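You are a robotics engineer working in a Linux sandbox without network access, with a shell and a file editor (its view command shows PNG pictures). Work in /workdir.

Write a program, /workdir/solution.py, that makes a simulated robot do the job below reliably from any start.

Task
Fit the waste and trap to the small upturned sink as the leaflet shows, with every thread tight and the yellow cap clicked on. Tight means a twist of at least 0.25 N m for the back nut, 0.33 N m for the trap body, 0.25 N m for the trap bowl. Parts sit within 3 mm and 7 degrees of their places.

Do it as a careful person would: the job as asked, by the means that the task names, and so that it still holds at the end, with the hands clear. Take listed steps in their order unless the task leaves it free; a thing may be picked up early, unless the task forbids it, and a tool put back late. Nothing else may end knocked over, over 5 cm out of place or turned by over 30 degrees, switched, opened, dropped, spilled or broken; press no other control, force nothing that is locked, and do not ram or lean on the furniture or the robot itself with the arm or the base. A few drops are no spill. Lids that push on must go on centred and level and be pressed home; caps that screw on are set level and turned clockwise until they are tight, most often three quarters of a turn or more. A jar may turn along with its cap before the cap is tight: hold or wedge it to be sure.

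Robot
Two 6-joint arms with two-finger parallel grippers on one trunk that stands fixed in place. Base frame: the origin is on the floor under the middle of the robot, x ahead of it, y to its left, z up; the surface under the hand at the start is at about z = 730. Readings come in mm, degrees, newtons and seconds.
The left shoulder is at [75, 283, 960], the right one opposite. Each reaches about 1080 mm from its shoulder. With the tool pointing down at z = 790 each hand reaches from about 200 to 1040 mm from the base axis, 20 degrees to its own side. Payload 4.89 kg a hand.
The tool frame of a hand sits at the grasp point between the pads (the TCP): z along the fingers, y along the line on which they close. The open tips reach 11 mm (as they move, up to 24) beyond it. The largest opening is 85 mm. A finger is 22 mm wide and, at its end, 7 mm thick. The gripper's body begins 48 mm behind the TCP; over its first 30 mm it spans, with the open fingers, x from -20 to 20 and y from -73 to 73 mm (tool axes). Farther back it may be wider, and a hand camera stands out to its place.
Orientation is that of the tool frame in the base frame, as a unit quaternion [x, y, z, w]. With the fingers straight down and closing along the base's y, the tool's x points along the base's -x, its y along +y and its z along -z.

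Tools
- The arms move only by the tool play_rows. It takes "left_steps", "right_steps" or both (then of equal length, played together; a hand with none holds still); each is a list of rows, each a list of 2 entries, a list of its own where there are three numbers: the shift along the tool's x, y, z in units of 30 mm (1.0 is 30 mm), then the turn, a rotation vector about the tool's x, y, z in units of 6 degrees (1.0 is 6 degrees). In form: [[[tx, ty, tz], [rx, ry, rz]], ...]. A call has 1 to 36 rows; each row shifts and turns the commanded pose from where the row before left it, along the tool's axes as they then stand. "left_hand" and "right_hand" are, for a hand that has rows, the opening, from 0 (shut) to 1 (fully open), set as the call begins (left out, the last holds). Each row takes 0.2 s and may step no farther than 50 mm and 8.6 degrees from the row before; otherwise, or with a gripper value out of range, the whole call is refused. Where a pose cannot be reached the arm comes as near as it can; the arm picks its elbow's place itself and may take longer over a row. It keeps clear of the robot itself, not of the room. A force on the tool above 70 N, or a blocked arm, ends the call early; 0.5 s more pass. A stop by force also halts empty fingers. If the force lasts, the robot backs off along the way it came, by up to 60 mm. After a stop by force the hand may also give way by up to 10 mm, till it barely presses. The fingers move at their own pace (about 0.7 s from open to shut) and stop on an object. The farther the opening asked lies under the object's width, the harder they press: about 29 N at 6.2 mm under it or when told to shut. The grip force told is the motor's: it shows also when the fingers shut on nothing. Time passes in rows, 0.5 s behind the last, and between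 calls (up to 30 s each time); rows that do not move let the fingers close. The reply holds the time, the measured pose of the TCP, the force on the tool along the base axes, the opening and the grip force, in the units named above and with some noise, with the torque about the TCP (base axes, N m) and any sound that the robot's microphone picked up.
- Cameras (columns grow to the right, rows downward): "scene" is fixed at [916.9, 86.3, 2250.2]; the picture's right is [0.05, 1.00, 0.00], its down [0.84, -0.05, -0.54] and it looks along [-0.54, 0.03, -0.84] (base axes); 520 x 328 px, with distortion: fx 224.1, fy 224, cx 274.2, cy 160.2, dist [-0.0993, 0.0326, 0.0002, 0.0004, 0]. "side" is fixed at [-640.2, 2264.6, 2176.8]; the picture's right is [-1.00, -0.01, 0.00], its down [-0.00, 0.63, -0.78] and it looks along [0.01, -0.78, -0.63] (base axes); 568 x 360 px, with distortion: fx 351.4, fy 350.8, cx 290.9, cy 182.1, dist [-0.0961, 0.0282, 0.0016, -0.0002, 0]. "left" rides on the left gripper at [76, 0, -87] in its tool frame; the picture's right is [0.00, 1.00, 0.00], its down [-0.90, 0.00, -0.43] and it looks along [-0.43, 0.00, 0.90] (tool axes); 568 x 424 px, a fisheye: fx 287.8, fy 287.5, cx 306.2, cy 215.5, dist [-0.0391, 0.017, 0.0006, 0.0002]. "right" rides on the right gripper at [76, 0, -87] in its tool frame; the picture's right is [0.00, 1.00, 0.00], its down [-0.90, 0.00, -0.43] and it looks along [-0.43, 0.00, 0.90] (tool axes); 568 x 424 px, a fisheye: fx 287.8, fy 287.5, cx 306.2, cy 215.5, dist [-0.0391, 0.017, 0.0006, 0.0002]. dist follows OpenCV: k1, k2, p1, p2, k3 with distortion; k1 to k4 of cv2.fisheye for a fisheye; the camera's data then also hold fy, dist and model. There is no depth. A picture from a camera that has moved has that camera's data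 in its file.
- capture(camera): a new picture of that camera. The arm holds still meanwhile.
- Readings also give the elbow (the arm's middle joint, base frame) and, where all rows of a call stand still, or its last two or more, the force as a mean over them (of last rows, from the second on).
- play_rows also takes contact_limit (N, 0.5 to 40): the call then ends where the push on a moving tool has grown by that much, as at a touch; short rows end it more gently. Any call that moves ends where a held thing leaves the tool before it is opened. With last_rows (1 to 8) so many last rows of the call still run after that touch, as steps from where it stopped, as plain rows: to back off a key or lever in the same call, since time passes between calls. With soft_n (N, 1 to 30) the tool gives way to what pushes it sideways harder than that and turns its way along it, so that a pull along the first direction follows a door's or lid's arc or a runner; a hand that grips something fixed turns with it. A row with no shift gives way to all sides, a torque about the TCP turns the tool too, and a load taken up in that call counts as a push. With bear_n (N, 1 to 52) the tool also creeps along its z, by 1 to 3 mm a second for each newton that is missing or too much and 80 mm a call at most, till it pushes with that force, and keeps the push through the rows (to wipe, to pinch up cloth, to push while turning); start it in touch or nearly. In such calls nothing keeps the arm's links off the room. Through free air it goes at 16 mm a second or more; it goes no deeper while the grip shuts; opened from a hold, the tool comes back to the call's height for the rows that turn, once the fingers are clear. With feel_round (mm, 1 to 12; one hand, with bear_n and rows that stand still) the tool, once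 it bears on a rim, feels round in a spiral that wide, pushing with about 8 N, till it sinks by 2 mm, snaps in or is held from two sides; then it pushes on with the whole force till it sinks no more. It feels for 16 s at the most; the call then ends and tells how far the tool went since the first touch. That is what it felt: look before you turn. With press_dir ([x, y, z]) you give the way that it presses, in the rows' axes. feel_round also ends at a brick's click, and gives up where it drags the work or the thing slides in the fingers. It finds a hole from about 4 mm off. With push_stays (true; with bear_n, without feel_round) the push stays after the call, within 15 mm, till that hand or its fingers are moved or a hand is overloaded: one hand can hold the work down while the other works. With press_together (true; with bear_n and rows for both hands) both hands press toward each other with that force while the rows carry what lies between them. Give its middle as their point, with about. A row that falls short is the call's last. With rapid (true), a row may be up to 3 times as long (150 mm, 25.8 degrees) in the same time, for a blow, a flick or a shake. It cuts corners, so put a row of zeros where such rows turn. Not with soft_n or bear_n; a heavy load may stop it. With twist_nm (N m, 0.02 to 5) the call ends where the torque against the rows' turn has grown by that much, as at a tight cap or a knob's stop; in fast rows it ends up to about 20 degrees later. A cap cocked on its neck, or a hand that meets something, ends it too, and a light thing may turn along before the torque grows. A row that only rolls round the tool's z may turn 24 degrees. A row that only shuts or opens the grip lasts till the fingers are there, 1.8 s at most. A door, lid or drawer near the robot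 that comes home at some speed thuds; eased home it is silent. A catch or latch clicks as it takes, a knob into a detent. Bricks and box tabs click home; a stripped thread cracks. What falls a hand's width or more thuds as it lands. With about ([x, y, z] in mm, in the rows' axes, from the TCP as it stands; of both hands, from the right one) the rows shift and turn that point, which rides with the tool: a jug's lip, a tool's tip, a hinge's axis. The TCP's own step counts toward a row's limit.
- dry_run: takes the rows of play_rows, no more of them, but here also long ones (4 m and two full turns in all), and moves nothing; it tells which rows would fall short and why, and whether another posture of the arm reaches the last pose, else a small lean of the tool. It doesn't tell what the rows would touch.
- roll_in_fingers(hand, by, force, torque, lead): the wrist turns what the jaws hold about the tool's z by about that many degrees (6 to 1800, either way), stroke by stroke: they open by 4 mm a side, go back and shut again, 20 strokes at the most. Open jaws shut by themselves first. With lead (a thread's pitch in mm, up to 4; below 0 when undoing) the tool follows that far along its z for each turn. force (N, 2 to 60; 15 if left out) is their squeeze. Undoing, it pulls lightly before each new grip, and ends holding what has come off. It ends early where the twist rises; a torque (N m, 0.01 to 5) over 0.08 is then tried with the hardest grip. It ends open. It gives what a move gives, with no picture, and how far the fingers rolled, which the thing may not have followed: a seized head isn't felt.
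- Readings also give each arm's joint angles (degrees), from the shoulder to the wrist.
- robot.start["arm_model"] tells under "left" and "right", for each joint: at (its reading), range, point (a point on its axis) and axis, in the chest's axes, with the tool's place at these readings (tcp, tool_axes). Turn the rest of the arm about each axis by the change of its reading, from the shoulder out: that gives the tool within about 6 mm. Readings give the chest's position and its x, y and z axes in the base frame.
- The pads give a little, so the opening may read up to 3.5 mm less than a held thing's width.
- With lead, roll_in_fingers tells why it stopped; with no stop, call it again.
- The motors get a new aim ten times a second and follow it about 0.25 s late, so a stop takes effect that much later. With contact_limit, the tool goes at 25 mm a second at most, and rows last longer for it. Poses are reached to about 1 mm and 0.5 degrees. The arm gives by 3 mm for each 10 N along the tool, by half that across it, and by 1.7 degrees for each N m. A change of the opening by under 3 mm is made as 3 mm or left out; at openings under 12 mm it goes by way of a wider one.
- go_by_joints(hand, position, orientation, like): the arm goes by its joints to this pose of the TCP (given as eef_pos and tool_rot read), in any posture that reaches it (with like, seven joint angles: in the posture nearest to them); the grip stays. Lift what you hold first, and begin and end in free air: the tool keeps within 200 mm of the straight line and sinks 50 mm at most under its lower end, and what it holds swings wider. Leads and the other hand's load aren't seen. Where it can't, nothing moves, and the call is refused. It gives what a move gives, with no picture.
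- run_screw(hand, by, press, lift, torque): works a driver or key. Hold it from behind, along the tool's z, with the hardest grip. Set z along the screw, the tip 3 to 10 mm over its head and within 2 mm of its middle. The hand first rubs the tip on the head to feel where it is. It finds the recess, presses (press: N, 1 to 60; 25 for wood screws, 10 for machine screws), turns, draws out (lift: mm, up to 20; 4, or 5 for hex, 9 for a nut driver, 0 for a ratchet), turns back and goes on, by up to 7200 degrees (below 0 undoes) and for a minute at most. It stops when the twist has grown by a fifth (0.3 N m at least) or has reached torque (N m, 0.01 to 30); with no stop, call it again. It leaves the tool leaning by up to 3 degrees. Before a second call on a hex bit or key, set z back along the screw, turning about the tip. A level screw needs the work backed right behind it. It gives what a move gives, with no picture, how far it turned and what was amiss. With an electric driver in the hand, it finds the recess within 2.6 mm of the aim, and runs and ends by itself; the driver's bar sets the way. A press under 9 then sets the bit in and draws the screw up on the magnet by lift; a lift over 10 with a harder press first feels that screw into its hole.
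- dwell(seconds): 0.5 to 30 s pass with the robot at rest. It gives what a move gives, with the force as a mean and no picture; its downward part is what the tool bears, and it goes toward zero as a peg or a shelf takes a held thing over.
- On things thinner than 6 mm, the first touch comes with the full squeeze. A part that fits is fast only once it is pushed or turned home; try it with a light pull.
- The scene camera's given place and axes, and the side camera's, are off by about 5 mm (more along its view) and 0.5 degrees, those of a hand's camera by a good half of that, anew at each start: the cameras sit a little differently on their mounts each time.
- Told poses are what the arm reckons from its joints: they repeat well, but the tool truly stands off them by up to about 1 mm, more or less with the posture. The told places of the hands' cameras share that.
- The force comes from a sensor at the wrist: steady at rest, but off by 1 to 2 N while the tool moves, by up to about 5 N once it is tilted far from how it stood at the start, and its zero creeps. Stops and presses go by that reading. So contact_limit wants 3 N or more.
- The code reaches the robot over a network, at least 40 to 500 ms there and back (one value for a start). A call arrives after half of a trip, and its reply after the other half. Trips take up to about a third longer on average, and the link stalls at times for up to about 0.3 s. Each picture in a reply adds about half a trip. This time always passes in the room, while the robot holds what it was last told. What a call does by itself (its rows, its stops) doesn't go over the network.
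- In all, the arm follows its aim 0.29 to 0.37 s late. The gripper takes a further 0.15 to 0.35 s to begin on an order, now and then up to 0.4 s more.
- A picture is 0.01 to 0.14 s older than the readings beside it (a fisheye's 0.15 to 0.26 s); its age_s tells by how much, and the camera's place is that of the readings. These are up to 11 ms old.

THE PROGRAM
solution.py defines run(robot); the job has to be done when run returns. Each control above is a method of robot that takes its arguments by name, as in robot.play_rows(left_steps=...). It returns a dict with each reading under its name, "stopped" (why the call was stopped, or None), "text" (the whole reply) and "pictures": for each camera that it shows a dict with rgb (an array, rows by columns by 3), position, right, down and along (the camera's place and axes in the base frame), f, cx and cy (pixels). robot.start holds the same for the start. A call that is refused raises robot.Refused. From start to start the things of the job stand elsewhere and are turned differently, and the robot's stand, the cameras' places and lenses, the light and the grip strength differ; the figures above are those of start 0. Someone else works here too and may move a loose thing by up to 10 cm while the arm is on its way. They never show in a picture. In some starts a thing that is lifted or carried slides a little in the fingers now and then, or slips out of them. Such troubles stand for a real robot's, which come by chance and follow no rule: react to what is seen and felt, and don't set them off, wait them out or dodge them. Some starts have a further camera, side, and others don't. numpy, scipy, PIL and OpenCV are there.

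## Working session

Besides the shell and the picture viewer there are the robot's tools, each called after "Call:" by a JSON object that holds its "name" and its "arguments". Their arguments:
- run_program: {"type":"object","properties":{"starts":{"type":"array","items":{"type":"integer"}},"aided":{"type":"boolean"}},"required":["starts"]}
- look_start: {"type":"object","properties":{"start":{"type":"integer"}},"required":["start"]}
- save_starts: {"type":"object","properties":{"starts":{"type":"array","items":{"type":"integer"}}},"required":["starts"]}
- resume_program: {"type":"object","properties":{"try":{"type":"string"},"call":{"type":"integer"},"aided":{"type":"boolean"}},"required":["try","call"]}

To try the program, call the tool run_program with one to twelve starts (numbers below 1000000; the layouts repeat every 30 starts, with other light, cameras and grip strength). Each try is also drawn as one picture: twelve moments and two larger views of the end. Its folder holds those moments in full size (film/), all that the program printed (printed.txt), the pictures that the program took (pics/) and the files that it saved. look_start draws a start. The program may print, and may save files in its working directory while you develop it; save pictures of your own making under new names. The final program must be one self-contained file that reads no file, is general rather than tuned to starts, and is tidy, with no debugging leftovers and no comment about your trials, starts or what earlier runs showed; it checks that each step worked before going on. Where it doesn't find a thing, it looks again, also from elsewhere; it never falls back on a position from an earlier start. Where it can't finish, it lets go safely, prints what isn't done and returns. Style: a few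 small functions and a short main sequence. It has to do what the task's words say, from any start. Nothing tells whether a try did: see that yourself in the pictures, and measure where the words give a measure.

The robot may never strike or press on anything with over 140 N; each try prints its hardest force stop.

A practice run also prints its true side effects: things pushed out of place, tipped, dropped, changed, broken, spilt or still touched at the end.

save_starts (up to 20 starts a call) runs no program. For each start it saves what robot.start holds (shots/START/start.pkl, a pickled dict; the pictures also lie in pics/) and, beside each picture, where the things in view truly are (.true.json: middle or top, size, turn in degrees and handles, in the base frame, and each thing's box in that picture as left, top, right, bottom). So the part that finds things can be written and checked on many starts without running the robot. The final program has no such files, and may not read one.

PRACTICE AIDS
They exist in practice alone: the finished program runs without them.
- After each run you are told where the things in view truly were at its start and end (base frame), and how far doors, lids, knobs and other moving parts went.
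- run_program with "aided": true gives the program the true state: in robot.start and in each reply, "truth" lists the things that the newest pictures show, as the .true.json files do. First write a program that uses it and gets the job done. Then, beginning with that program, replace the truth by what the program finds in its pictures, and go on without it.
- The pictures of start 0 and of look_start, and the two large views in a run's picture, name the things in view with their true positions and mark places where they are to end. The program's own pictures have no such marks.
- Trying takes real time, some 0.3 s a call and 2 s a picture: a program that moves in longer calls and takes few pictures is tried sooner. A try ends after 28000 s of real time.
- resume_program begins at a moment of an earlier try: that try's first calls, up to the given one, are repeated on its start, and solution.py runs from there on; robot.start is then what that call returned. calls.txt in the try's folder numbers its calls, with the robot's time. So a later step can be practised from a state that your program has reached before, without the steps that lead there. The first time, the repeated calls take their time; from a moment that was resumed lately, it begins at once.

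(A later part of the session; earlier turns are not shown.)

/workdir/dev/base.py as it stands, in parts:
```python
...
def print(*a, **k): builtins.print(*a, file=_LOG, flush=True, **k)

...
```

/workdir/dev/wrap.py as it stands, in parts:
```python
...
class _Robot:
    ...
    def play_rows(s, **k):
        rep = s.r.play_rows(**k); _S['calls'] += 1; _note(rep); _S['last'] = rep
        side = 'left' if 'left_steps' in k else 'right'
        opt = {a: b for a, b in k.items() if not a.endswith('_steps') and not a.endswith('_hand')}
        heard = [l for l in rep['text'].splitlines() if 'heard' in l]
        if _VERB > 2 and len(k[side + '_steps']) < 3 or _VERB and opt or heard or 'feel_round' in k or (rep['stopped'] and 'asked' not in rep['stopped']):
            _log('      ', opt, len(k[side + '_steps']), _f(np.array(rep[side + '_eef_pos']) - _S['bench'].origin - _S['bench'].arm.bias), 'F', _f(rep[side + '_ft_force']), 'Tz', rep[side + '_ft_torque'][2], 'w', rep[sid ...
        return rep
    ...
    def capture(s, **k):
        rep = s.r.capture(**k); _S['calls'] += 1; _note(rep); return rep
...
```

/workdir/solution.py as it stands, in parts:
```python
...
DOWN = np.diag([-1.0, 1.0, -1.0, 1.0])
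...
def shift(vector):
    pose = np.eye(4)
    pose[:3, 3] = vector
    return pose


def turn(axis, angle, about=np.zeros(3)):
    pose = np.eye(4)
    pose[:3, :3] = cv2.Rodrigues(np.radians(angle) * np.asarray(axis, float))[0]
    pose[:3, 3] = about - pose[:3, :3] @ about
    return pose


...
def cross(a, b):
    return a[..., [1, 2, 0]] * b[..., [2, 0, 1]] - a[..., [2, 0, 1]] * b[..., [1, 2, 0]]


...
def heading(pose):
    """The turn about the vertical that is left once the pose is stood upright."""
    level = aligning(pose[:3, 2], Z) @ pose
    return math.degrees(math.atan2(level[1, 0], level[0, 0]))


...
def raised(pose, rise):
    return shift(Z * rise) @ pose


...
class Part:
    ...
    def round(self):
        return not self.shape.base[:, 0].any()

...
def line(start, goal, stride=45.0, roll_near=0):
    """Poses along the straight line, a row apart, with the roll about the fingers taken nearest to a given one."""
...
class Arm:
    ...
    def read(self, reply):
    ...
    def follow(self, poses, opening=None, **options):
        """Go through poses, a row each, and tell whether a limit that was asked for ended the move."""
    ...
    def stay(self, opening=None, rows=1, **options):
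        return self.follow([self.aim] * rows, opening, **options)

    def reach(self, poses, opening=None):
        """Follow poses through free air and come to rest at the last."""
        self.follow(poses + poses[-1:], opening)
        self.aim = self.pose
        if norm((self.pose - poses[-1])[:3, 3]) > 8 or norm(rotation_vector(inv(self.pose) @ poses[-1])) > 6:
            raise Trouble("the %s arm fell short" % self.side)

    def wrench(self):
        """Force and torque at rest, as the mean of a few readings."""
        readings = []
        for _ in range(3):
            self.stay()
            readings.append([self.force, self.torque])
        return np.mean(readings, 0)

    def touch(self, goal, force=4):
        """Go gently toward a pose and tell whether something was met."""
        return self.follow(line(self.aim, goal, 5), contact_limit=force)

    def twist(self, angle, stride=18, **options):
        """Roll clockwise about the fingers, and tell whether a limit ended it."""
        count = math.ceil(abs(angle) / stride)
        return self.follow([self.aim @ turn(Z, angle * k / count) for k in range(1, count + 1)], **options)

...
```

View /workdir/m123.png

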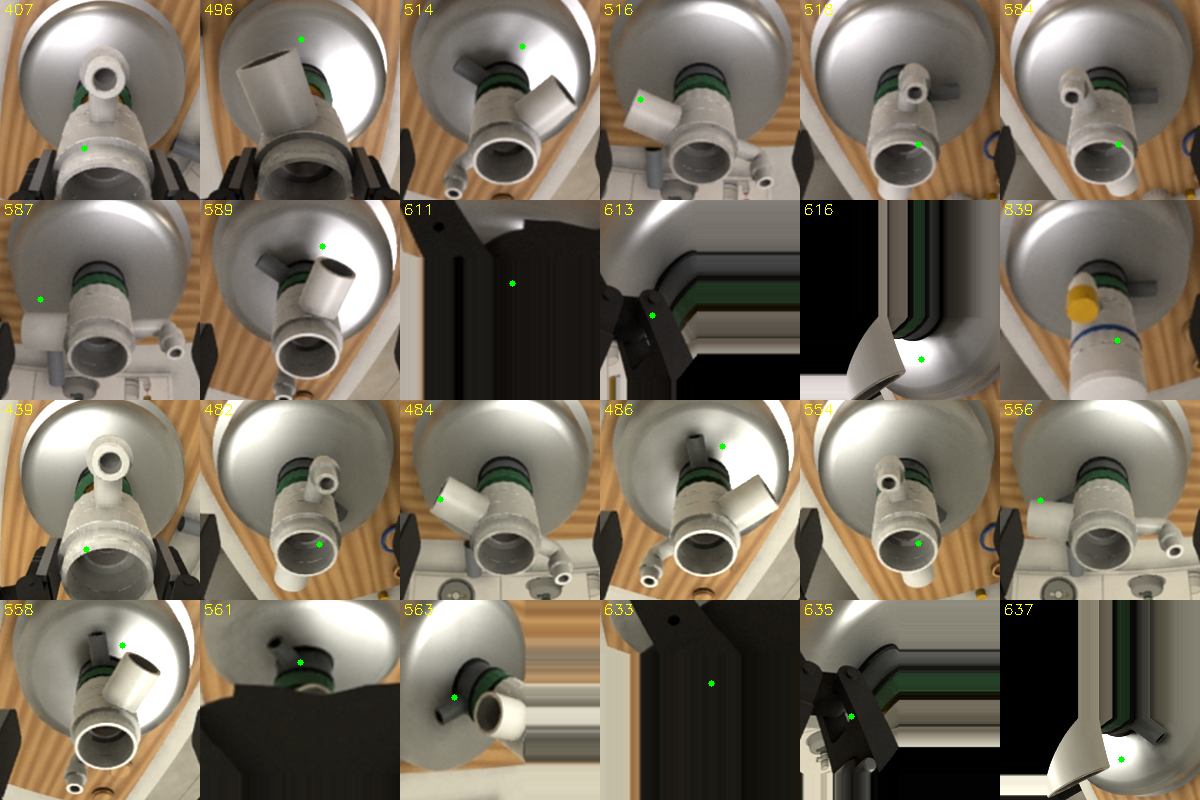

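```bash
cd /workdir; sed -n '345,424p' runs/072_start123/calls.txt | awk '{printf "%s:%.1f%s ", $1,$2-p,substr($4,1,1); p=$2}'; echo; echo; sed -n '375,437p' runs/072_start129/calls.txt | awk '{printf "%s:%.1f%s ", $1,$2-p,substr($4,1,1); p=$2}'; echo; grep -a "took after" runs/06[369]_start*/log.txt | sed 's#runs/##; s#/log.txt:\[\([0-9]*\).*after# \1#; s/ calls//' | awk '$3>6' | tr '\n' ';'
```

```text
345:806.2p 346:0.2c 347:4.4p 348:0.2c 349:4.5p 350:0.2c 351:4.4p 352:0.2c 353:4.4p 354:0.2c 355:7.6d 356:0.2d 357:3.5p 358:0.1c 359:1.4p 360:2.3p 361:1.4p 362:1.6p 363:5.7p 364:0.2c 365:1.4p 366:1.6p 367:1.2p 368:1.2p 369:1.2p 370:1.2p 371:1.4p 372:1.6p 373:1.6p 374:1.2p 375:1.2p 376:1.4p 377:1.4p 378:1.5p 379:1.6p 380:1.2p 381:1.2p 382:1.2p 383:1.4p 384:1.6p 385:1.6p 386:1.2p 387:1.2p 388:1.2p 389:1.4p 390:1.6p 391:1.6p 392:1.1p 393:1.2p 394:1.2p 395:1.4p 396:1.6p 397:1.6p 398:1.2p 399:1.2p 400:1.3p 401:1.4p 402:1.6p 403:1.6p 404:1.2p 405:1.2p 406:1.5p 407:1.3p 408:1.6p 409:1.6p 410:1.2p 411:1.2p 412:1.2p 413:1.4p 414:1.6p 415:1.5p 416:1.2p 417:1.2p 418:1.2p 419:4.8p 420:2.3p 421:1.4p 422:1.3p 423:3.3p 424:0.2c 

375:886.4p 376:1.8p 377:1.9p 378:1.4p 379:5.2p 380:0.1c 381:4.4p 382:0.2c 383:4.3p 384:0.2c 385:7.7d 386:0.2d 387:4.2p 388:0.1c 389:1.3p 390:2.4p 391:1.3p 392:1.6p 393:4.3p 394:0.1c 395:1.4p 396:1.6p 397:1.1p 398:1.1p 399:1.2p 400:1.2p 401:17.5p 402:1.4p 403:1.5p 404:1.5p 405:1.2p 406:1.1p 407:1.2p 408:1.4p 409:1.5p 410:1.6p 411:1.2p 412:1.1p 413:1.3p 414:1.3p 415:1.5p 416:1.6p 417:1.1p 418:1.2p 419:1.1p 420:1.4p 421:1.5p 422:1.5p 423:1.3p 424:1.2p 425:1.3p 426:1.4p 427:1.5p 428:1.6p 429:1.1p 430:1.0p 431:1.3p 432:1.1p 433:1.4p 434:1.3p 435:2.2p 436:0.1c 437:4.4p 
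066_start96 377 12;066_start97 690 24;069_start104 522 12;069_start108 532 12;069_start112 581 12;069_start115 528 12;069_start117 352 12;069_start117 570 12;069_start119 645 36;069_start94 542 18;
```

```bash
cd /workdir; cat src/*.py > solution.py; cat > dev/exp.py <<'E'

def run(robot):
    still = [[[0, 0, 0], [0, 0, 0]]]
    r0 = robot.play_rows(right_steps=still)
    class R: pass
    import pickle
    class A(Arm):
        def __init__(s):
            s.robot, s.side, s.bias, s.load, s.heard = robot, 'right', np.zeros(3), None, ''
            s.read(r0); s.aim = s.pose
    arm = A()
    def say(tag, look=True):
        t = {x['name']: x for x in robot.capture(camera='scene')['truth']} if look else {}
        if look: t.update({x['name']: x for x in robot.capture(camera='right')['truth']})
        print(tag, np.round(arm.pose[:3, 3], 1), 'y%.1f' % heading(arm.pose @ DOWN), 'F', arm.force, 'T', arm.torque, 'w', arm.width, arm.heard, '|',
              *['%s %s y%s t%s' % (n.split()[-1], t[n]['centre'], t[n]['yaw'], t[n]['tilt']) for n in ('small upturned sink', 'overflow collar', 'trap body', 'tail seal') if n in t])
        arm.heard = ''
    say('start'); start = arm.aim
    for _ in range(2):
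        arm.stay(rows=3, bear_n=10); say('bear')
        arm.twist(20, 5, bear_n=10); say('cw')
        arm.twist(-16, 5, bear_n=2); say('ccw')
        resting = arm.aim
        arm.follow([raised(resting, 3)] * 2); say('pull')
        arm.reach(line(arm.aim, raised(start, 5))); say('up')
        arm.touch(raised(start, -1), 6); say('down')
E
cat dev/exp.py >> solution.py
```

```text
(no output)
```

Call:
{"name": "resume_program", "arguments": {"try": "runs/072_start123", "call": 370, "aided": true}}

```text
start 123: the program ran to its end; ended at 881 s after 39 calls; force stops 0; side effects: waste trap is still touched; picture: runs/073_start123/film.png
truly, at the start (base frame, mm): rubber washer middle [470.0, 120.0, 751.0], turned -90.0 degrees; overflow collar middle [590.0, 138.0, 751.0], turned -88.0 degrees; rubber washer middle [470.0, 205.0, 751.0], turned -90.0 degrees; tail seal middle [661.0, 114.0, 745.0], turned 43.0 degrees; dip tube middle [753.0, -139.0, 754.0], turned -20.0 degrees; trap seal middle [670.0, -250.0, 751.0], turned -90.0 degrees; back nut middle [633.0, 251.0, 747.0], turned 26.0 degrees; trap body middle [457.0, -271.0, 767.0], turned -180.0 degrees; trap bowl middle [571.0, -371.0, 764.0], turned 11.0 degrees; blanking cap middle [637.0, -384.0, 749.0], turned -8.0 degrees; waste leaflet middle [876.0, -148.0, 863.0], turned -94.0 degrees; small upturned sink middle [570.0, -65.0, 811.0], turned -90.0 degrees; wooden parts board middle [570.0, -65.0, 742.0], turned -90.0 degrees
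truly, at the end (base frame, mm): rubber washer middle [567.0, -65.0, 820.0], turned -59.0 degrees; overflow collar middle [571.0, -81.0, 834.0], turned -78.0 degrees; rubber washer middle [568.0, -64.0, 847.0], turned -22.0 degrees; tail seal middle [567.0, -65.0, 880.0], turned 58.0 degrees; dip tube middle [753.0, -140.0, 754.0], turned -17.0 degrees; trap seal middle [670.0, -250.0, 751.0], turned -90.0 degrees; back nut middle [567.0, -65.0, 857.0], turned 164.0 degrees; trap body middle [566.0, -61.0, 910.0], turned -73.0 degrees; trap bowl middle [571.0, -371.0, 764.0], turned 11.0 degrees; blanking cap middle [637.0, -384.0, 749.0], turned -8.0 degrees; small upturned sink middle [567.0, -65.0, 811.0], turned -79.0 degrees; wooden parts board middle [570.0, -65.0, 742.0], turned -90.0 degrees; waste leaflet middle [876.0, -148.0, 863.0], turned -94.0 degrees
.4] T [ 0.1  -0.21  0.04] w 54.7  | sink [567.0, -64.0, 811.0] y-90.0 t0 collar [568.0, -80.0, 834.0] y-88.0 t0 body [568.0, -61.0, 910.0] y-93.0 t0 seal [567.0, -64.0, 880.0] y48.0 t0
ccw [567.6 -63.6 932.9] y-78.0 F [-0.6 -1.   0.3] T [ 0.17 -0.15 -0.5 ] w 54.7  | sink [568.0, -65.0, 811.0] y-83.0 t0 collar [570.0, -81.0, 834.0] y-82.0 t0 body [567.0, -61.0, 910.0] y-78.0 t0 seal [567.0, -65.0, 880.0] y55.0 t0
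pull [567.4 -63.7 935.7] y-76.8 F [-0.6 -0.8 -0.6] T [ 0.14 -0.11 -0.01] w 54.7  | sink [567.0, -65.0, 811.0] y-82.0 t0 collar [570.0, -81.0, 834.0] y-81.0 t0 body [567.0, -61.0, 913.0] y-77.0 t0 seal [567.0, -65.0, 880.0] y56.0 t0
up [566.7 -63.6 937.5] y-72.2 F [-0.1 -0.9 -0.6] T [ 0.15 -0.04 -0.02] w 54.7  | sink [567.0, -65.0, 811.0] y-82.0 t0 collar [570.0, -81.0, 834.0] y-81.0 t0 body [566.0, -61.0, 915.0] y-73.0 t1 seal [567.0, -65.0, 880.0] y56.0 t0
down [566.9 -63.7 932.6] y-72.8 F [ 0.3 -3.3 -1.1] T [ 0.18 -0.05  0.  ] w 54.7  | sink [567.0, -65.0, 811.0] y-82.0 t0 collar [570.0, -81.0, 834.0] y-81.0 t0 body [566.0, -61.0, 910.0] y-73.0 t0 seal [567.0, -64.0, 880.0] y56.0 t0
bear [566.9 -63.7 932.6] y-72.8 F [-2.  -2.7  9. ] T [0.12 0.06 0.  ] w 54.7  | sink [567.0, -65.0, 811.0] y-82.0 t0 collar [570.0, -81.0, 834.0] y-81.0 t0 body [566.0, -61.0, 910.0] y-73.0 t0 seal [567.0, -64.0, 880.0] y56.0 t0
cw [567.2 -63.7 932.4] y-92.6 F [-2.8 -2.9  9. ] T [ 0.1  -0.23  0.04] w 54.7  | sink [567.0, -65.0, 811.0] y-82.0 t0 collar [570.0, -81.0, 834.0] y-81.0 t0 body [567.0, -61.0, 910.0] y-93.0 t0 seal [567.0, -64.0, 880.0] y56.0 t0
ccw [567.  -63.7 932.5] y-76.8 F [-0.8 -0.8  1. ] T [ 0.12 -0.09 -0.05] w 54.7  | sink [567.0, -65.0, 811.0] y-82.0 t0 collar [570.0, -81.0, 834.0] y-81.0 t0 body [566.0, -61.0, 910.0] y-77.0 t0 seal [567.0, -64.0, 880.0] y56.0 t0
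pull [566.9 -63.7 932.6] y-76.8 F [-0.3 -0.8 -7.6] T [ 0.2  -0.13 -0.03] w 54.7  | sink [567.0, -65.0, 811.0] y-82.0 t0 collar [570.0, -81.0, 834.0] y-81.0 t0 body [566.0, -61.0, 910.0] y-77.0 t0 seal [567.0, -64.0, 880.0] y56.0 t0
up [566.9 -62.8 934.2] y-73.0 F [ -0.4  -1.  -12.5] T [ 0.15 -0.08 -0.02] w 54.7  | sink [567.0, -63.0, 813.0] y-79.0 t0 collar [570.0, -79.0, 835.0] y-78.0 t0 body [566.0, -60.0, 911.0] y-73.0 t0 seal [567.0, -63.0, 882.0] y58.0 t0
down [567.3 -63.8 932.6] y-73.1 F [ -0.8  -1.2 -10.9] T [ 0.21 -0.18 -0.02] w 54.7  | sink [567.0, -65.0, 811.0] y-79.0 t0 collar [571.0, -81.0, 834.0] y-78.0 t0 body [566.0, -61.0, 910.0] y-73.0 t0 seal [567.0, -65.0, 880.0] y58.0 t0
```

```bash
cd /workdir; head -3 runs/073_start123/printed.txt | cut -c1-250; cat src/*.py > solution.py; cat > dev/exp.py <<'E'

def run(robot):
    still = [[[0, 0, 0], [0, 0, 0]]]
    r0 = robot.play_rows(right_steps=still)
    class A(Arm):
        def __init__(s):
            s.robot, s.side, s.bias, s.load, s.heard = robot, 'right', np.zeros(3), None, ''
            s.read(r0); s.aim = s.pose
    arm = A()
    def truth():
        t = {x['name']: x for x in robot.capture(camera='right')['truth']}
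        return ' '.join('%s %s y%s t%s' % (n.split()[-1], t[n]['centre'], t[n]['yaw'], t[n]['tilt']) for n in ('small upturned sink', 'trap body') if n in t).replace('.0', '')
    start = arm.aim
    def trial(tag, off=(0, 0), force=10, stride=5, yaw=0, **opt):
        s = shift((*off, 0)) @ start @ turn(Z, -yaw)
        arm.reach(line(arm.aim, raised(s, 4))); arm.touch(raised(s, -1), 6)
        arm.stay(rows=3, bear_n=force, **opt); a = 'F%s T%s z%.1f' % (arm.force, arm.torque[:2], arm.pose[2, 3])
        arm.twist(24, stride, bear_n=force, **opt); b = 'F%s T%s z%.1f' % (arm.force, arm.torque[:2], arm.pose[2, 3])
        arm.stay(rows=2, bear_n=2); resting = arm.aim
        arm.follow([raised(resting, 2.2)] * 2); back = 0; worst = 0
        while (arm.pose - resting)[2, 3] < 1.3 and back < 34:
            arm.twist(-2); back += 2; worst = min(worst, arm.torque[2])
        print(tag, 'late', 24 - back, 'Tz', worst, a, b, truth())
    for k in range(3): trial('plain')
    trial('slow', stride=2); trial('fast', stride=12); trial('f20', force=20); trial('f5', force=5)
    for off in ((0.8, 0), (-0.8, 0), (0, 0.8), (0, -0.8)): trial(str(off), off)
    trial('yaw20', yaw=20); trial('yaw-20', yaw=-20)
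E
cat dev/exp.py >> solution.py
```

```text
start [567.1 -63.5 933.4] y-72.9 F [-0.5 -1.1 -0.8] T [ 0.18 -0.08 -0.01] w 54.7  | sink [567.0, -64.0, 811.0] y-90.0 t0 collar [568.0, -81.0, 834.0] y-88.0 t0 body [566.0, -61.0, 911.0] y-73.0 t0 seal [567.0, -64.0, 880.0] y48.0 t0
bear [567.6 -63.3 932.9] y-73.0 F [-3.8 -1.  11.4] T [ 0.13  0.02 -0.06] w 54.7  | sink [567.0, -64.0, 811.0] y-90.0 t0 collar [568.0, -81.0, 834.0] y-88.0 t0 body [567.0, -61.0, 910.0] y-73.0 t0 seal [567.0, -64.0, 880.0] y48.0 t0
cw [567.7 -63.3 932.8] y-92.9 F [-2.9 -2.   9.4] T [ 0.1  -0.21  0.04] w 54.7  | sink [567.0, -64.0, 811.0] y-90.0 t0 collar [568.0, -80.0, 834.0] y-88.0 t0 body [568.0, -61.0, 910.0] y-93.0 t0 seal [567.0, -64.0, 880.0] y48.0 t0
```

Call:
{"name": "resume_program", "arguments": {"try": "runs/072_start123", "call": 370, "aided": true}}

```text
start 123: the program ran to its end; ended at 1099 s after 226 calls; force stops 0; side effects: waste trap is still touched; picture: runs/074_start123/film.png
truly, at the start (base frame, mm): rubber washer middle [470.0, 120.0, 751.0], turned -90.0 degrees; overflow collar middle [590.0, 138.0, 751.0], turned -88.0 degrees; rubber washer middle [470.0, 205.0, 751.0], turned -90.0 degrees; tail seal middle [661.0, 114.0, 745.0], turned 43.0 degrees; dip tube middle [753.0, -139.0, 754.0], turned -20.0 degrees; trap seal middle [670.0, -250.0, 751.0], turned -90.0 degrees; back nut middle [633.0, 251.0, 747.0], turned 26.0 degrees; trap body middle [457.0, -271.0, 767.0], turned -180.0 degrees; trap bowl middle [571.0, -371.0, 764.0], turned 11.0 degrees; blanking cap middle [637.0, -384.0, 749.0], turned -8.0 degrees; waste leaflet middle [876.0, -148.0, 863.0], turned -94.0 degrees; small upturned sink middle [570.0,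 -65.0, 811.0], turned -90.0 degrees; wooden parts board middle [570.0, -65.0, 742.0], turned -90.0 degrees
truly, at the end (base frame, mm): rubber washer middle [566.0, -66.0, 820.0], turned -68.0 degrees; overflow collar middle [567.0, -81.0, 834.0], turned -87.0 degrees; rubber washer middle [567.0, -65.0, 847.0], turned -31.0 degrees; dip tube middle [753.0, -139.0, 754.0], turned -15.0 degrees; trap seal middle [671.0, -250.0, 751.0], turned -90.0 degrees; back nut middle [566.0, -65.0, 857.0], turned 155.0 degrees; trap body middle [567.0, -61.0, 911.0], turned -91.0 degrees; trap bowl middle [572.0, -371.0, 764.0], turned 11.0 degrees; blanking cap middle [638.0, -384.0, 749.0], turned -8.0 degrees; small upturned sink middle [566.0, -65.0, 811.0], turned -89.0 degrees; wooden parts board middle [571.0, -65.0, 742.0], turned -90.0 degrees; waste leaflet middle [877.0, -148.0, 863.0], turned -94.0 degrees
plain late 14 Tz -0.05 F[-1.2  0.   7.6] T[ 0.11 -0.01] z932.7 F[-3.3 -1.9  9.3] T[ 0.07 -0.29] z932.6 sink [567, -64, 811] y-90 t0 body [567, -61, 912] y-87 t0
plain late 14 Tz -0.06 F[-3.3 -1.8 10.5] T[ 0.01 -0.19] z932.8 F[-2.6 -2.1  7.1] T[ 0.16 -0.28] z932.7 sink [567, -64, 811] y-90 t0 body [567, -61, 912] y-87 t1
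plain late -10 Tz -0.07 F[-1.8  0.1  7.8] T[-0.06 -0.23] z932.7 F[-3.2  1.3  8.6] T[ 0.19 -0.4 ] z932.6 sink [567, -65, 811] y-89 t0 body [566, -62, 910] y-63 t0
slow late 4 Tz -0.07 F[-1.1 -2.   8.2] T[-0.14 -0.03] z932.7 F[-0.5 -1.7  8.6] T[ 0.12 -0.28] z932.6 sink [567, -65, 811] y-89 t0 body [566, -61, 911] y-77 t0
fast late 14 Tz -0.06 F[-1.9 -5.5  9. ] T[-0.15 -0.16] z932.8 F[-2.6 -6.4  9.1] T[ 0.21 -0.21] z932.8 sink [567, -64, 811] y-90 t0 body [567, -61, 911] y-87 t0
f20 late 14 Tz -0.06 F[-4.9 -1.4 17.7] T[ 0.03 -0.17] z932.7 F[-4.4 -3.1 18.6] T[ 0.09 -0.13] z929.4 sink [568, -65, 811] y-89 t0 body [568, -61, 912] y-87 t1
f5 late 0 Tz -0.05 F[-0.8 -1.8  5. ] T[0.16 0.09] z929.7 F[ 2.3 -1.3  4.6] T[ 0.17 -0.26] z929.6 sink [566, -65, 811] y-89 t0 body [566, -61, 912] y-73 t0
(0.8, 0) late 0 Tz -0.06 F[-3.9 -1.9  2.4] T[0.16 0.05] z929.7 F[-2.9 -1.9  9.8] T[ 0.17 -0.26] z929.5 sink [567, -65, 811] y-89 t0 body [567, -61, 912] y-73 t0
(-0.8, 0) late -2 Tz -0.07 F[-2.4 -5.6  9.5] T[0.22 0.04] z929.6 F[ 1.3 -4.   7.3] T[ 0.15 -0.25] z929.5 sink [567, -64, 811] y-89 t0 body [566, -61, 912] y-71 t0
(0, 0.8) late -4 Tz -0.07 F[-3.2 -2.7 11.8] T[0.14 0.01] z929.8 F[-3.7 -2.7  9.1] T[ 0.16 -0.6 ] z929.7 sink [567, -64, 811] y-89 t0 body [566, -60, 911] y-69 t0
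(0, -0.8) late -2 Tz -0.06 F[-1.4 -1.3  3.6] T[ 0.3  -0.26] z929.8 F[ 1.9 -1.2  7.9] T[ 0.47 -0.24] z929.6 sink [567, -66, 811] y-88 t0 body [567, -63, 912] y-71 t0
yaw20 late 4 Tz -0.07 F[-2.1 -4.5  8.9] T[-0.17  0.06] z933.7 F[ 0.  -2.3  6.8] T[ 0.16 -0.27] z929.8 sink [568, -64, 811] y-89 t0 body [566, -61, 912] y-57 t0
yaw-20 late -2 Tz -0.07 F[-0.8 -1.2  0.8] T[ 0.2  -0.38] z930.1 F[-3.1 -2.1  8.3] T[ 0.05 -0.77] z929.7 sink [566, -65, 811] y-89 t0 body [567, -61, 911] y-91 t1
```

```bash
cd /workdir; sed 's/  */ /g; s/\[ /[/g; s/ \]/]/g' runs/074_start123/printed.txt | head -7
```

```text
plain late 14 Tz -0.05 F[-1.2 0. 7.6] T[0.11 -0.01] z932.7 F[-3.3 -1.9 9.3] T[0.07 -0.29] z932.6 sink [567, -64, 811] y-90 t0 body [567, -61, 912] y-87 t0
plain late 14 Tz -0.06 F[-3.3 -1.8 10.5] T[0.01 -0.19] z932.8 F[-2.6 -2.1 7.1] T[0.16 -0.28] z932.7 sink [567, -64, 811] y-90 t0 body [567, -61, 912] y-87 t1
plain late -10 Tz -0.07 F[-1.8 0.1 7.8] T[-0.06 -0.23] z932.7 F[-3.2 1.3 8.6] T[0.19 -0.4] z932.6 sink [567, -65, 811] y-89 t0 body [566, -62, 910] y-63 t0
slow late 4 Tz -0.07 F[-1.1 -2. 8.2] T[-0.14 -0.03] z932.7 F[-0.5 -1.7 8.6] T[0.12 -0.28] z932.6 sink [567, -65, 811] y-89 t0 body [566, -61, 911] y-77 t0
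fast late 14 Tz -0.06 F[-1.9 -5.5 9.] T[-0.15 -0.16] z932.8 F[-2.6 -6.4 9.1] T[0.21 -0.21] z932.8 sink [567, -64, 811] y-90 t0 body [567, -61, 911] y-87 t0
f20 late 14 Tz -0.06 F[-4.9 -1.4 17.7] T[0.03 -0.17] z932.7 F[-4.4 -3.1 18.6] T[0.09 -0.13] z929.4 sink [568, -65, 811] y-89 t0 body [568, -61, 912] y-87 t1
f5 late 0 Tz -0.05 F[-0.8 -1.8 5.] T[0.16 0.09] z929.7 F[2.3 -1.3 4.6] T[0.17 -0.26] z929.6 sink [566, -65, 811] y-89 t0 body [566, -61, 912] y-73 t0
```

```bash
cd /workdir; cat src/*.py > solution.py; python3 - <<'E'
s=open('dev/exp.py').read(); s=s[:s.index('    def trial(')]
s+='''    def trial(tag, off=(0, 0), force=10, stride=5, yaw=0, tilt=(0, 0), creep=False):
        s = shift((*off, 0)) @ turn(X, tilt[0], start[:3, 3] - 55 * Z) @ turn(Y, tilt[1], start[:3, 3] - 55 * Z) @ start @ turn(Z, -yaw)
        arm.reach([raised(arm.aim, 3)]); arm.reach(line(arm.aim, raised(s, 5)))
        arm.reach([raised(s, 2)]) if creep else arm.touch(raised(s, -1), 6)
        arm.stay(rows=3, bear_n=force); z = arm.pose[2, 3]
        arm.twist(24, stride, bear_n=force); z2 = arm.pose[2, 3]
        arm.stay(rows=2, bear_n=2); resting = arm.aim
        arm.follow([raised(resting, 2.6)] * 2); back = 0
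        while (arm.pose - resting)[2, 3] < 1.3 and back < 44:
            arm.twist(-2); back += 2
        print(tag, 'late', 24 - back, 'z %.1f %.1f' % (z, z2), truth().replace('sink ', '').replace('body ', ''))
    for yaw in (0, 4, 8, 12, 16, -4, -8, -12, 0): trial('yaw%d' % yaw, yaw=yaw)
    trial('creep', creep=True); trial('creep', creep=True)
    for off in ((0.8, 0), (-0.8, 0), (0, 0.8), (0, -0.8)): trial(str(off), off)
    for t in ((1, 0), (-1, 0), (0, 1), (0, -1)): trial('t' + str(t), tilt=t)
'''
open('dev/exp.py','w').write(s)
E
cat dev/exp.py >> solution.py
```

```text
(no output)
```

Call:
{"name": "resume_program", "arguments": {"try": "runs/072_start123", "call": 370, "aided": true}}

```text
start 123: the program ran to its end; ended at 1268 s after 384 calls; force stops 0; side effects: waste trap is still touched; picture: runs/075_start123/film.png
truly, at the start (base frame, mm): rubber washer middle [470.0, 120.0, 751.0], turned -90.0 degrees; overflow collar middle [590.0, 138.0, 751.0], turned -88.0 degrees; rubber washer middle [470.0, 205.0, 751.0], turned -90.0 degrees; tail seal middle [661.0, 114.0, 745.0], turned 43.0 degrees; dip tube middle [753.0, -139.0, 754.0], turned -20.0 degrees; trap seal middle [670.0, -250.0, 751.0], turned -90.0 degrees; back nut middle [633.0, 251.0, 747.0], turned 26.0 degrees; trap body middle [457.0, -271.0, 767.0], turned -180.0 degrees; trap bowl middle [571.0, -371.0, 764.0], turned 11.0 degrees; blanking cap middle [637.0, -384.0, 749.0], turned -8.0 degrees; waste leaflet middle [876.0, -148.0, 863.0], turned -94.0 degrees; small upturned sink middle [570.0, -65.0, 811.0], turned -90.0 degrees; wooden parts board middle [570.0, -65.0, 742.0], turned -90.0 degrees
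truly, at the end (base frame, mm): rubber washer middle [566.0, -65.0, 820.0], turned -65.0 degrees; overflow collar middle [568.0, -81.0, 834.0], turned -83.0 degrees; rubber washer middle [567.0, -65.0, 847.0], turned -28.0 degrees; dip tube middle [753.0, -139.0, 754.0], turned -15.0 degrees; trap seal middle [671.0, -249.0, 751.0], turned -90.0 degrees; back nut middle [566.0, -65.0, 857.0], turned 158.0 degrees; trap body middle [565.0, -62.0, 912.0], turned -71.0 degrees; trap bowl middle [572.0, -371.0, 764.0], turned 11.0 degrees; blanking cap middle [638.0, -383.0, 749.0], turned -8.0 degrees; small upturned sink middle [566.0, -65.0, 811.0], turned -85.0 degrees; wooden parts board middle [571.0, -65.0, 742.0], turned -90.0 degrees; waste leaflet middle [877.0, -148.0, 863.0], turned -94.0 degrees
yaw0 late -2 z 932.6 932.4 [567, -64, 811] y-90 t0 [566, -61, 912] y-71 t0
yaw4 late -2 z 932.7 932.6 [568, -64, 811] y-90 t0 [566, -61, 913] y-67 t0
yaw8 late -2 z 932.5 932.4 [567, -64, 811] y-90 t0 [566, -61, 912] y-63 t0
yaw12 late -2 z 932.9 932.7 [567, -65, 811] y-89 t0 [566, -61, 912] y-59 t0
yaw16 late 14 z 932.9 932.8 [568, -64, 811] y-89 t0 [567, -61, 912] y-71 t0
yaw-4 late -2 z 932.7 932.6 [567, -65, 811] y-89 t0 [566, -61, 912] y-75 t0
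yaw-8 late -2 z 932.8 932.7 [567, -64, 811] y-89 t0 [567, -61, 912] y-79 t1
yaw-12 late -2 z 932.8 932.7 [567, -64, 811] y-89 t0 [567, -61, 912] y-84 t0
yaw0 late -2 z 932.8 932.7 [567, -65, 811] y-89 t0 [566, -61, 912] y-71 t0
creep late -2 z 932.8 932.6 [567, -65, 811] y-89 t0 [567, -62, 912] y-71 t0
creep late -2 z 932.9 932.8 [568, -65, 811] y-89 t0 [567, -62, 912] y-71 t0
(0.8, 0) late -2 z 932.9 932.7 [568, -64, 811] y-89 t0 [567, -61, 912] y-71 t0
(-0.8, 0) late 14 z 933.1 932.9 [566, -64, 811] y-89 t0 [566, -61, 912] y-87 t1
(0, 0.8) late -2 z 932.8 932.7 [567, -64, 811] y-88 t0 [566, -61, 912] y-71 t0
(0, -0.8) late -2 z 933.0 932.8 [567, -66, 811] y-87 t0 [566, -62, 912] y-71 t0
t(1, 0) late -2 z 932.9 932.7 [568, -65, 811] y-86 t0 [567, -61, 913] y-71 t1
t(-1, 0) late -2 z 932.8 932.6 [567, -64, 811] y-86 t0 [566, -60, 912] y-71 t0
t(0, 1) late -2 z 932.8 932.7 [568, -64, 811] y-85 t0 [567, -61, 912] y-71 t1
t(0, -1) late -2 z 933.2 933.0 [566, -65, 811] y-85 t0 [565, -62, 912] y-71 t1
```

```bash
cd /workdir; cat src/*.py > solution.py; python3 - <<'E'
s=open('dev/exp.py').read(); s=s[:s.index('    def trial(')]
s+='''    def trial(off, force=10):
        s = shift((*off, 0)) @ start
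        arm.reach(line(arm.aim, raised(s, 5))); f0, t0 = arm.force, arm.torque
        arm.touch(raised(s, -1), 6); z0 = arm.pose[2, 3]
        arm.stay(rows=3, bear_n=force); z = arm.pose[2, 3]; f1 = arm.force - f0
        arm.twist(20, 5, bear_n=force); z2 = arm.pose[2, 3]; f2 = arm.force - f0
        resting = arm.aim
        arm.follow([raised(resting, 2)] * 2); held = (arm.pose - resting)[2, 3] < 1
        arm.twist(-16, 5); arm.stay(); on = (arm.pose - resting)[2, 3] < 1
        if on: arm.twist(-10, 5)
        print('%4.1f %4.1f' % off, 'ON  ' if on else 'late' if held else 'none', '%.1f %.1f %.1f' % (z0 % 10, z % 10, z2 % 10), '%.0f %.0f | %.0f %.0f' % (*f1[:2], *f2[:2]), '%.1f' % (arm.pose - resting)[2, 3])
    for k in range(6): trial((0, 0))
    print(truth())
    for k in range(14): trial(tuple(0.6 * turn(Z, 137 * k)[:2, 0]))
    print(truth())
'''
open('dev/exp.py','w').write(s)
E
cat dev/exp.py >> solution.py
```

```text
(no output)
```

Call:
{"name": "resume_program", "arguments": {"try": "runs/072_start123", "call": 370, "aided": true}}

```text
start 123: the program ran to its end; ended at 1062 s after 163 calls; force stops 0; side effects: waste trap is still touched; picture: runs/076_start123/film.png
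truly, at the start (base frame, mm): rubber washer middle [470.0, 120.0, 751.0], turned -90.0 degrees; overflow collar middle [590.0, 138.0, 751.0], turned -88.0 degrees; rubber washer middle [470.0, 205.0, 751.0], turned -90.0 degrees; tail seal middle [661.0, 114.0, 745.0], turned 43.0 degrees; dip tube middle [753.0, -139.0, 754.0], turned -20.0 degrees; trap seal middle [670.0, -250.0, 751.0], turned -90.0 degrees; back nut middle [633.0, 251.0, 747.0], turned 26.0 degrees; trap body middle [457.0, -271.0, 767.0], turned -180.0 degrees; trap bowl middle [571.0, -371.0, 764.0], turned 11.0 degrees; blanking cap middle [637.0, -384.0, 749.0], turned -8.0 degrees; waste leaflet middle [876.0, -148.0, 863.0], turned -94.0 degrees; small upturned sink middle [570.0, -65.0, 811.0], turned -90.0 degrees; wooden parts board middle [570.0, -65.0, 742.0], turned -90.0 degrees
truly, at the end (base frame, mm): rubber washer middle [567.0, -65.0, 820.0], turned -70.0 degrees; overflow collar middle [567.0, -81.0, 834.0], turned -88.0 degrees; rubber washer middle [568.0, -64.0, 847.0], turned -32.0 degrees; dip tube middle [752.0, -140.0, 754.0], turned -16.0 degrees; trap seal middle [670.0, -250.0, 751.0], turned -90.0 degrees; back nut middle [567.0, -64.0, 857.0], turned 154.0 degrees; trap body middle [566.0, -61.0, 910.0], turned -67.0 degrees; trap bowl middle [571.0, -371.0, 764.0], turned 11.0 degrees; blanking cap middle [637.0, -384.0, 749.0], turned -8.0 degrees; small upturned sink middle [567.0, -64.0, 811.0], turned -90.0 degrees; wooden parts board middle [570.0, -65.0, 742.0], turned -90.0 degrees; waste leaflet middle [876.0, -148.0, 863.0], turned -94.0 degrees
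 0.0  0.0 ON   2.7 2.7 2.6 -2 -0 | -2 -0 0.1
 0.0  0.0 ON   3.3 2.8 2.7 -0 -0 | -0 -1 0.1
 0.0  0.0 ON   2.9 2.8 2.6 -3 -0 | -2 -1 0.4
 0.0  0.0 ON   3.0 2.9 2.8 -1 -1 | -2 -1 0.0
 0.0  0.0 ON   3.3 2.8 2.7 -0 1 | -1 -1 -0.3
 0.0  0.0 ON   3.0 2.6 2.6 -4 -0 | -3 1 0.1
sink [567, -64, 811] y-90 t0 body [565, -61, 910] y-67 t0
 0.6  0.0 ON   3.2 2.8 2.5 -6 -1 | -6 -3 0.1
-0.4  0.4 ON   3.0 2.7 2.6 -2 -1 | -1 -0 0.1
 0.0 -0.6 ON   3.1 2.7 2.5 -2 0 | -3 2 0.4
 0.4  0.5 ON   3.0 2.7 2.6 -1 -1 | -2 -2 0.3
-0.6 -0.1 ON   2.8 2.7 2.6 1 2 | -0 -1 0.0
 0.5 -0.3 ON   2.9 2.7 2.6 -3 -1 | -4 -2 0.1
-0.1  0.6 ON   2.6 2.6 2.5 1 -1 | 0 -2 0.1
-0.3 -0.5 ON   3.3 2.5 2.4 -0 1 | -1 2 0.1
 0.6  0.2 ON   3.0 2.6 2.5 -1 -2 | -3 -1 0.1
-0.5  0.3 ON   2.6 2.6 2.5 -1 2 | 0 -1 -0.2
 0.2 -0.6 ON   2.9 2.7 2.6 -4 -1 | -3 3 0.1
 0.2  0.6 ON   2.8 2.7 2.6 -1 -1 | 1 -2 0.2
-0.5 -0.2 ON   2.5 2.5 2.4 -1 -0 | -2 1 0.1
 0.6 -0.2 ON   3.1 2.6 2.5 -2 -1 | -3 -0 0.1
sink [567, -64, 811] y-90 t0 body [566, -61, 910] y-67 t0
```

Call:
{"name": "resume_program", "arguments": {"try": "runs/072_start129", "call": 401, "aided": true}}

```text
start 129: the program ran to its end; ended at 1151 s after 163 calls; force stops 0; side effects: waste trap is still touched; picture: runs/077_start129/film.png
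truly, at the start (base frame, mm): rubber washer middle [370.0, 120.0, 751.0], turned -90.0 degrees; overflow collar middle [522.0, 153.0, 751.0], turned 114.0 degrees; rubber washer middle [370.0, 205.0, 751.0], turned -90.0 degrees; tail seal middle [625.0, 136.0, 743.0], turned 104.0 degrees; dip tube middle [658.0, -113.0, 744.0], turned -90.0 degrees; trap seal middle [570.0, -250.0, 751.0], turned -90.0 degrees; back nut middle [508.0, 245.0, 747.0], turned -91.0 degrees; trap body middle [399.0, -264.0, 767.0], turned -38.0 degrees; trap bowl middle [597.0, -408.0, 759.0], turned 137.0 degrees; blanking cap middle [522.0, -409.0, 739.0], turned -78.0 degrees; small upturned sink middle [470.0, -65.0, 811.0], turned -90.0 degrees; waste leaflet middle [794.0, -24.0, 863.0], turned -88.0 degrees; wooden parts board middle [470.0, -65.0, 742.0], turned -90.0 degrees
truly, at the end (base frame, mm): rubber washer middle [470.0, -64.0, 820.0], turned -38.0 degrees; overflow collar middle [473.0, -79.0, 834.0], turned -83.0 degrees; rubber washer middle [471.0, -64.0, 847.0], turned -161.0 degrees; tail seal middle [471.0, -65.0, 880.0], turned 99.0 degrees; dip tube middle [658.0, -113.0, 744.0], turned -90.0 degrees; trap seal middle [570.0, -250.0, 751.0], turned -90.0 degrees; back nut middle [471.0, -65.0, 857.0], turned 20.0 degrees; trap body middle [470.0, -62.0, 910.0], turned -71.0 degrees; trap bowl middle [597.0, -409.0, 759.0], turned 137.0 degrees; blanking cap middle [522.0, -409.0, 739.0], turned -78.0 degrees; small upturned sink middle [471.0, -65.0, 811.0], turned -81.0 degrees; wooden parts board middle [470.0, -65.0, 742.0], turned -90.0 degrees; waste leaflet middle [794.0, -24.0, 863.0], turned -88.0 degrees
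 0.0  0.0 ON   2.5 2.4 2.4 -4 -1 | -5 -1 -0.4
 0.0  0.0 ON   1.6 1.5 1.4 0 3 | -0 1 0.2
 0.0  0.0 ON   1.8 1.7 1.6 -4 -1 | -2 1 0.0
 0.0  0.0 ON   2.1 1.8 1.7 0 0 | -1 0 0.1
 0.0  0.0 ON   1.8 1.6 1.5 -3 -3 | -3 -4 0.1
 0.0  0.0 ON   1.6 1.6 1.4 -2 -2 | -2 -1 0.1
sink [471, -64, 811] y-80 t0 body [470, -61, 910] y-72 t0
 0.6  0.0 ON   2.0 1.6 1.5 -2 -3 | -4 -2 0.0
-0.4  0.4 ON   1.9 1.7 1.6 2 -2 | 2 -2 0.1
 0.0 -0.6 ON   1.8 1.6 1.5 -3 1 | -2 0 0.1
 0.4  0.5 ON   2.1 1.7 1.3 -2 -2 | -2 -2 0.2
-0.6 -0.1 ON   1.8 1.5 1.4 2 -0 | 1 -2 0.1
 0.5 -0.3 ON   2.1 1.6 1.6 -2 0 | -6 -1 0.1
-0.1  0.6 ON   2.1 1.7 1.6 -0 -2 | -2 -5 0.1
-0.3 -0.5 ON   2.1 1.7 1.6 2 4 | 1 3 0.2
 0.6  0.2 ON   2.2 1.8 1.7 -1 -1 | -2 -2 -0.2
-0.5  0.3 ON   2.1 1.6 1.4 2 -1 | 1 -2 0.1
 0.2 -0.6 ON   1.6 1.5 1.4 -1 -0 | -3 -1 0.1
 0.2  0.6 ON   1.3 1.3 1.2 -0 -0 | -2 -1 0.5
-0.5 -0.2 ON   2.0 1.7 1.6 0 2 | 0 2 0.1
 0.6 -0.2 ON   1.8 1.5 1.4 -1 -0 | -6 -0 0.1
sink [471, -65, 811] y-81 t0 body [470, -62, 910] y-71 t0
```

```bash
cd /workdir; cat src/*.py > solution.py; sed -i 's/^        resting = arm.aim$/        arm.stay(rows=2, bear_n=2); resting = arm.aim/; s/raised(resting, 2)\]/raised(resting, 2.5)]/; s/\[2, 3\] < 1$/[2, 3] < 1.1/' dev/exp.py; cat dev/exp.py >> solution.py
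```

```text
(no output)
```

Call:
{"name": "resume_program", "arguments": {"try": "runs/072_start123", "call": 370, "aided": true}}

```text
start 123: the program ran to its end; ended at 1089 s after 181 calls; force stops 0; side effects: waste trap is still touched; picture: runs/078_start123/film.png
truly, at the start (base frame, mm): rubber washer middle [470.0, 120.0, 751.0], turned -90.0 degrees; overflow collar middle [590.0, 138.0, 751.0], turned -88.0 degrees; rubber washer middle [470.0, 205.0, 751.0], turned -90.0 degrees; tail seal middle [661.0, 114.0, 745.0], turned 43.0 degrees; dip tube middle [753.0, -139.0, 754.0], turned -20.0 degrees; trap seal middle [670.0, -250.0, 751.0], turned -90.0 degrees; back nut middle [633.0, 251.0, 747.0], turned 26.0 degrees; trap body middle [457.0, -271.0, 767.0], turned -180.0 degrees; trap bowl middle [571.0, -371.0, 764.0], turned 11.0 degrees; blanking cap middle [637.0, -384.0, 749.0], turned -8.0 degrees; waste leaflet middle [876.0, -148.0, 863.0], turned -94.0 degrees; small upturned sink middle [570.0, -65.0, 811.0], turned -90.0 degrees; wooden parts board middle [570.0, -65.0, 742.0], turned -90.0 degrees
truly, at the end (base frame, mm): rubber washer middle [567.0, -65.0, 820.0], turned -70.0 degrees; overflow collar middle [568.0, -81.0, 834.0], turned -88.0 degrees; rubber washer middle [568.0, -65.0, 847.0], turned -33.0 degrees; dip tube middle [753.0, -139.0, 754.0], turned -15.0 degrees; trap seal middle [671.0, -250.0, 751.0], turned -90.0 degrees; back nut middle [568.0, -65.0, 857.0], turned 153.0 degrees; trap body middle [567.0, -61.0, 912.0], turned -67.0 degrees; trap bowl middle [572.0, -371.0, 764.0], turned 11.0 degrees; blanking cap middle [638.0, -384.0, 749.0], turned -8.0 degrees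; small upturned sink middle [568.0, -65.0, 811.0], turned -90.0 degrees; wooden parts board middle [571.0, -65.0, 742.0], turned -90.0 degrees; waste leaflet middle [877.0, -148.0, 863.0], turned -94.0 degrees
 0.0  0.0 ON   2.7 2.7 2.6 -2 -0 | -2 -0 2.4
 0.0  0.0 ON   2.7 2.7 2.6 -2 -1 | -2 -1 2.8
 0.0  0.0 ON   2.8 2.8 2.7 -1 -1 | 1 -0 2.5
 0.0  0.0 ON   2.7 2.7 2.6 -3 -5 | 0 -4 2.6
 0.0  0.0 ON   2.5 2.5 2.4 -2 0 | -3 -0 2.9
 0.0  0.0 ON   2.6 2.6 2.5 -2 -1 | -2 -1 2.3
sink [567, -65, 811] y-90 t0 body [566, -61, 912] y-67 t0
 0.6  0.0 ON   2.9 2.9 2.8 -5 -2 | -2 -2 1.9
-0.4  0.4 ON   2.8 2.8 2.7 -1 -0 | -3 -1 2.6
 0.0 -0.6 ON   2.8 2.8 2.7 -2 -1 | -3 -2 2.4
 0.4  0.5 late 2.9 2.7 2.7 -5 -2 | -5 -2 2.3
-0.6 -0.1 ON   2.6 2.5 2.4 -1 -2 | -1 -1 2.1
 0.5 -0.3 ON   2.7 2.7 2.5 -2 -0 | -3 -1 2.6
-0.1  0.6 ON   2.8 2.8 2.6 -3 -2 | -4 -2 1.7
-0.3 -0.5 ON   5.9 2.6 2.5 -2 -1 | -3 -2 2.2
 0.6  0.2 ON   2.7 2.7 2.5 -2 -1 | -3 -1 2.4
-0.5  0.3 late 3.0 2.8 2.7 2 -1 | 1 -1 2.1
 0.2 -0.6 ON   2.7 2.7 2.5 -3 -1 | 0 -1 1.9
 0.2  0.6 ON   2.7 2.7 2.5 -2 0 | -3 -1 2.7
-0.5 -0.2 ON   2.8 2.8 2.6 -2 -0 | -2 -1 2.8
 0.6 -0.2 ON   2.7 2.7 2.5 -3 -1 | -2 -2 2.6
sink [568, -65, 811] y-90 t0 body [567, -61, 912] y-67 t0
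```

Call:
{"name": "resume_program", "arguments": {"try": "runs/072_start129", "call": 401, "aided": true}}

```text
start 129: the program ran to its end; ended at 1161 s after 166 calls; force stops 0; side effects: waste trap is still touched; picture: runs/079_start129/film.png
truly, at the start (base frame, mm): rubber washer middle [370.0, 120.0, 751.0], turned -90.0 degrees; overflow collar middle [522.0, 153.0, 751.0], turned 114.0 degrees; rubber washer middle [370.0, 205.0, 751.0], turned -90.0 degrees; tail seal middle [625.0, 136.0, 743.0], turned 104.0 degrees; dip tube middle [658.0, -113.0, 744.0], turned -90.0 degrees; trap seal middle [570.0, -250.0, 751.0], turned -90.0 degrees; back nut middle [508.0, 245.0, 747.0], turned -91.0 degrees; trap body middle [399.0, -264.0, 767.0], turned -38.0 degrees; trap bowl middle [597.0, -408.0, 759.0], turned 137.0 degrees; blanking cap middle [522.0, -409.0, 739.0], turned -78.0 degrees; small upturned sink middle [470.0, -65.0, 811.0], turned -90.0 degrees; waste leaflet middle [794.0, -24.0, 863.0], turned -88.0 degrees; wooden parts board middle [470.0, -65.0, 742.0], turned -90.0 degrees
truly, at the end (base frame, mm): rubber washer middle [465.0, -66.0, 820.0], turned -9.0 degrees; overflow collar middle [475.0, -78.0, 834.0], turned -53.0 degrees; rubber washer middle [466.0, -66.0, 847.0], turned -132.0 degrees; dip tube middle [658.0, -113.0, 744.0], turned -90.0 degrees; trap seal middle [570.0, -250.0, 751.0], turned -90.0 degrees; back nut middle [466.0, -66.0, 857.0], turned 49.0 degrees; trap body middle [466.0, -63.0, 912.0], turned -79.0 degrees; trap bowl middle [598.0, -409.0, 759.0], turned 136.0 degrees; blanking cap middle [522.0, -409.0, 739.0], turned -78.0 degrees; small upturned sink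 middle [466.0, -66.0, 811.0], turned -51.0 degrees; wooden parts board middle [470.0, -65.0, 742.0], turned -90.0 degrees; waste leaflet middle [794.0, -24.0, 863.0], turned -88.0 degrees
 0.0  0.0 late 9.6 9.4 9.3 -4 0 | -5 -1 2.1
 0.0  0.0 late 9.5 9.4 9.4 -2 2 | -1 2 1.8
 0.0  0.0 late 9.5 9.5 9.5 -2 -0 | -1 -1 2.6
 0.0  0.0 late 9.5 9.4 9.4 -2 -1 | -3 2 1.9
 0.0  0.0 late 9.4 9.3 9.3 1 -1 | -1 -1 1.9
 0.0  0.0 late 9.6 9.4 9.4 -2 -1 | -2 -1 2.3
sink [466, -66, 811] y-85 t0 body [465, -63, 912] y-80 t0
 0.6  0.0 ON   9.6 9.6 9.5 -2 -2 | -2 -1 2.4
-0.4  0.4 ON   9.6 9.5 9.4 1 -2 | -2 -1 2.4
 0.0 -0.6 late 9.5 9.4 9.3 -2 -2 | -2 -2 2.3
 0.4  0.5 late 9.6 9.6 9.5 0 -2 | -3 -5 2.0
-0.6 -0.1 late 9.7 9.6 9.6 1 2 | 2 2 2.0
 0.5 -0.3 late 9.8 9.6 9.5 -3 -1 | -5 -1 2.5
-0.1  0.6 late 3.2 9.3 9.3 -2 0 | -2 -4 2.1
-0.3 -0.5 late 9.7 9.6 9.6 -1 1 | -2 -1 2.5
 0.6  0.2 late 9.7 9.7 9.6 -1 -2 | -2 -1 2.1
-0.5  0.3 late 9.9 9.7 9.6 -0 -1 | -2 -2 1.9
 0.2 -0.6 late 0.3 9.8 9.3 -2 -1 | -2 -1 2.3
 0.2  0.6 ON   9.7 9.7 9.5 -2 -1 | -3 -1 1.7
-0.5 -0.2 late 9.9 9.7 9.6 -2 -2 | -0 -2 1.9
 0.6 -0.2 late 9.7 9.7 9.3 -1 -2 | -3 -2 2.4
sink [466, -66, 811] y-51 t0 body [466, -63, 912] y-79 t0
```

```bash
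cd /workdir; cat src/*.py > solution.py; python3 - <<'E'
s=open('dev/exp.py').read(); s=s[:s.index('    def trial(')]
s+='''    def trial(angle, tilt=(0, 0), force=10):
        low = start[:3, 3] - 55 * Z
        s = turn(X, tilt[0], low) @ turn(Y, tilt[1], low) @ start
        arm.reach([raised(arm.aim, 2)]); arm.reach(line(arm.aim, raised(s, 5))); f0, t0 = arm.wrench()
        arm.touch(raised(s, -1), 6)
        arm.stay(rows=3, bear_n=force); z = arm.pose[2, 3]; f1 = arm.force - f0; t1 = arm.torque - t0 + cross(Z * 0.055, f1)
        arm.twist(angle, 5, bear_n=force); z2 = arm.pose[2, 3]
        arm.stay(rows=2, bear_n=2); resting = arm.aim
        arm.follow([raised(resting, 2.2)] * 2); held = (arm.pose - resting)[2, 3] < 1.1; fz = arm.force[2] - f0[2]
        back = 0
        while (arm.pose - resting)[2, 3] < 1.1 and back < angle + 8:
            arm.twist(-4); back += 4
        print(angle, tilt, 'back', back, 'z %.1f %.1f' % (z - 900, z2 - 900), 'F %.0f %.0f T %.2f %.2f pull %.0f' % (*f1[:2], *t1[:2], fz))
    for a in (20, 5, 10, 14, 20, 40): trial(a)
    print(truth())
    for t in ((1.5, 0), (-1.5, 0), (0, 1.5), (0, -1.5)) * 2: trial(20, t)
    print(truth())
'''
open('dev/exp.py','w').write(s)
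E
cat dev/exp.py >> solution.py
```

```text
(no output)
```

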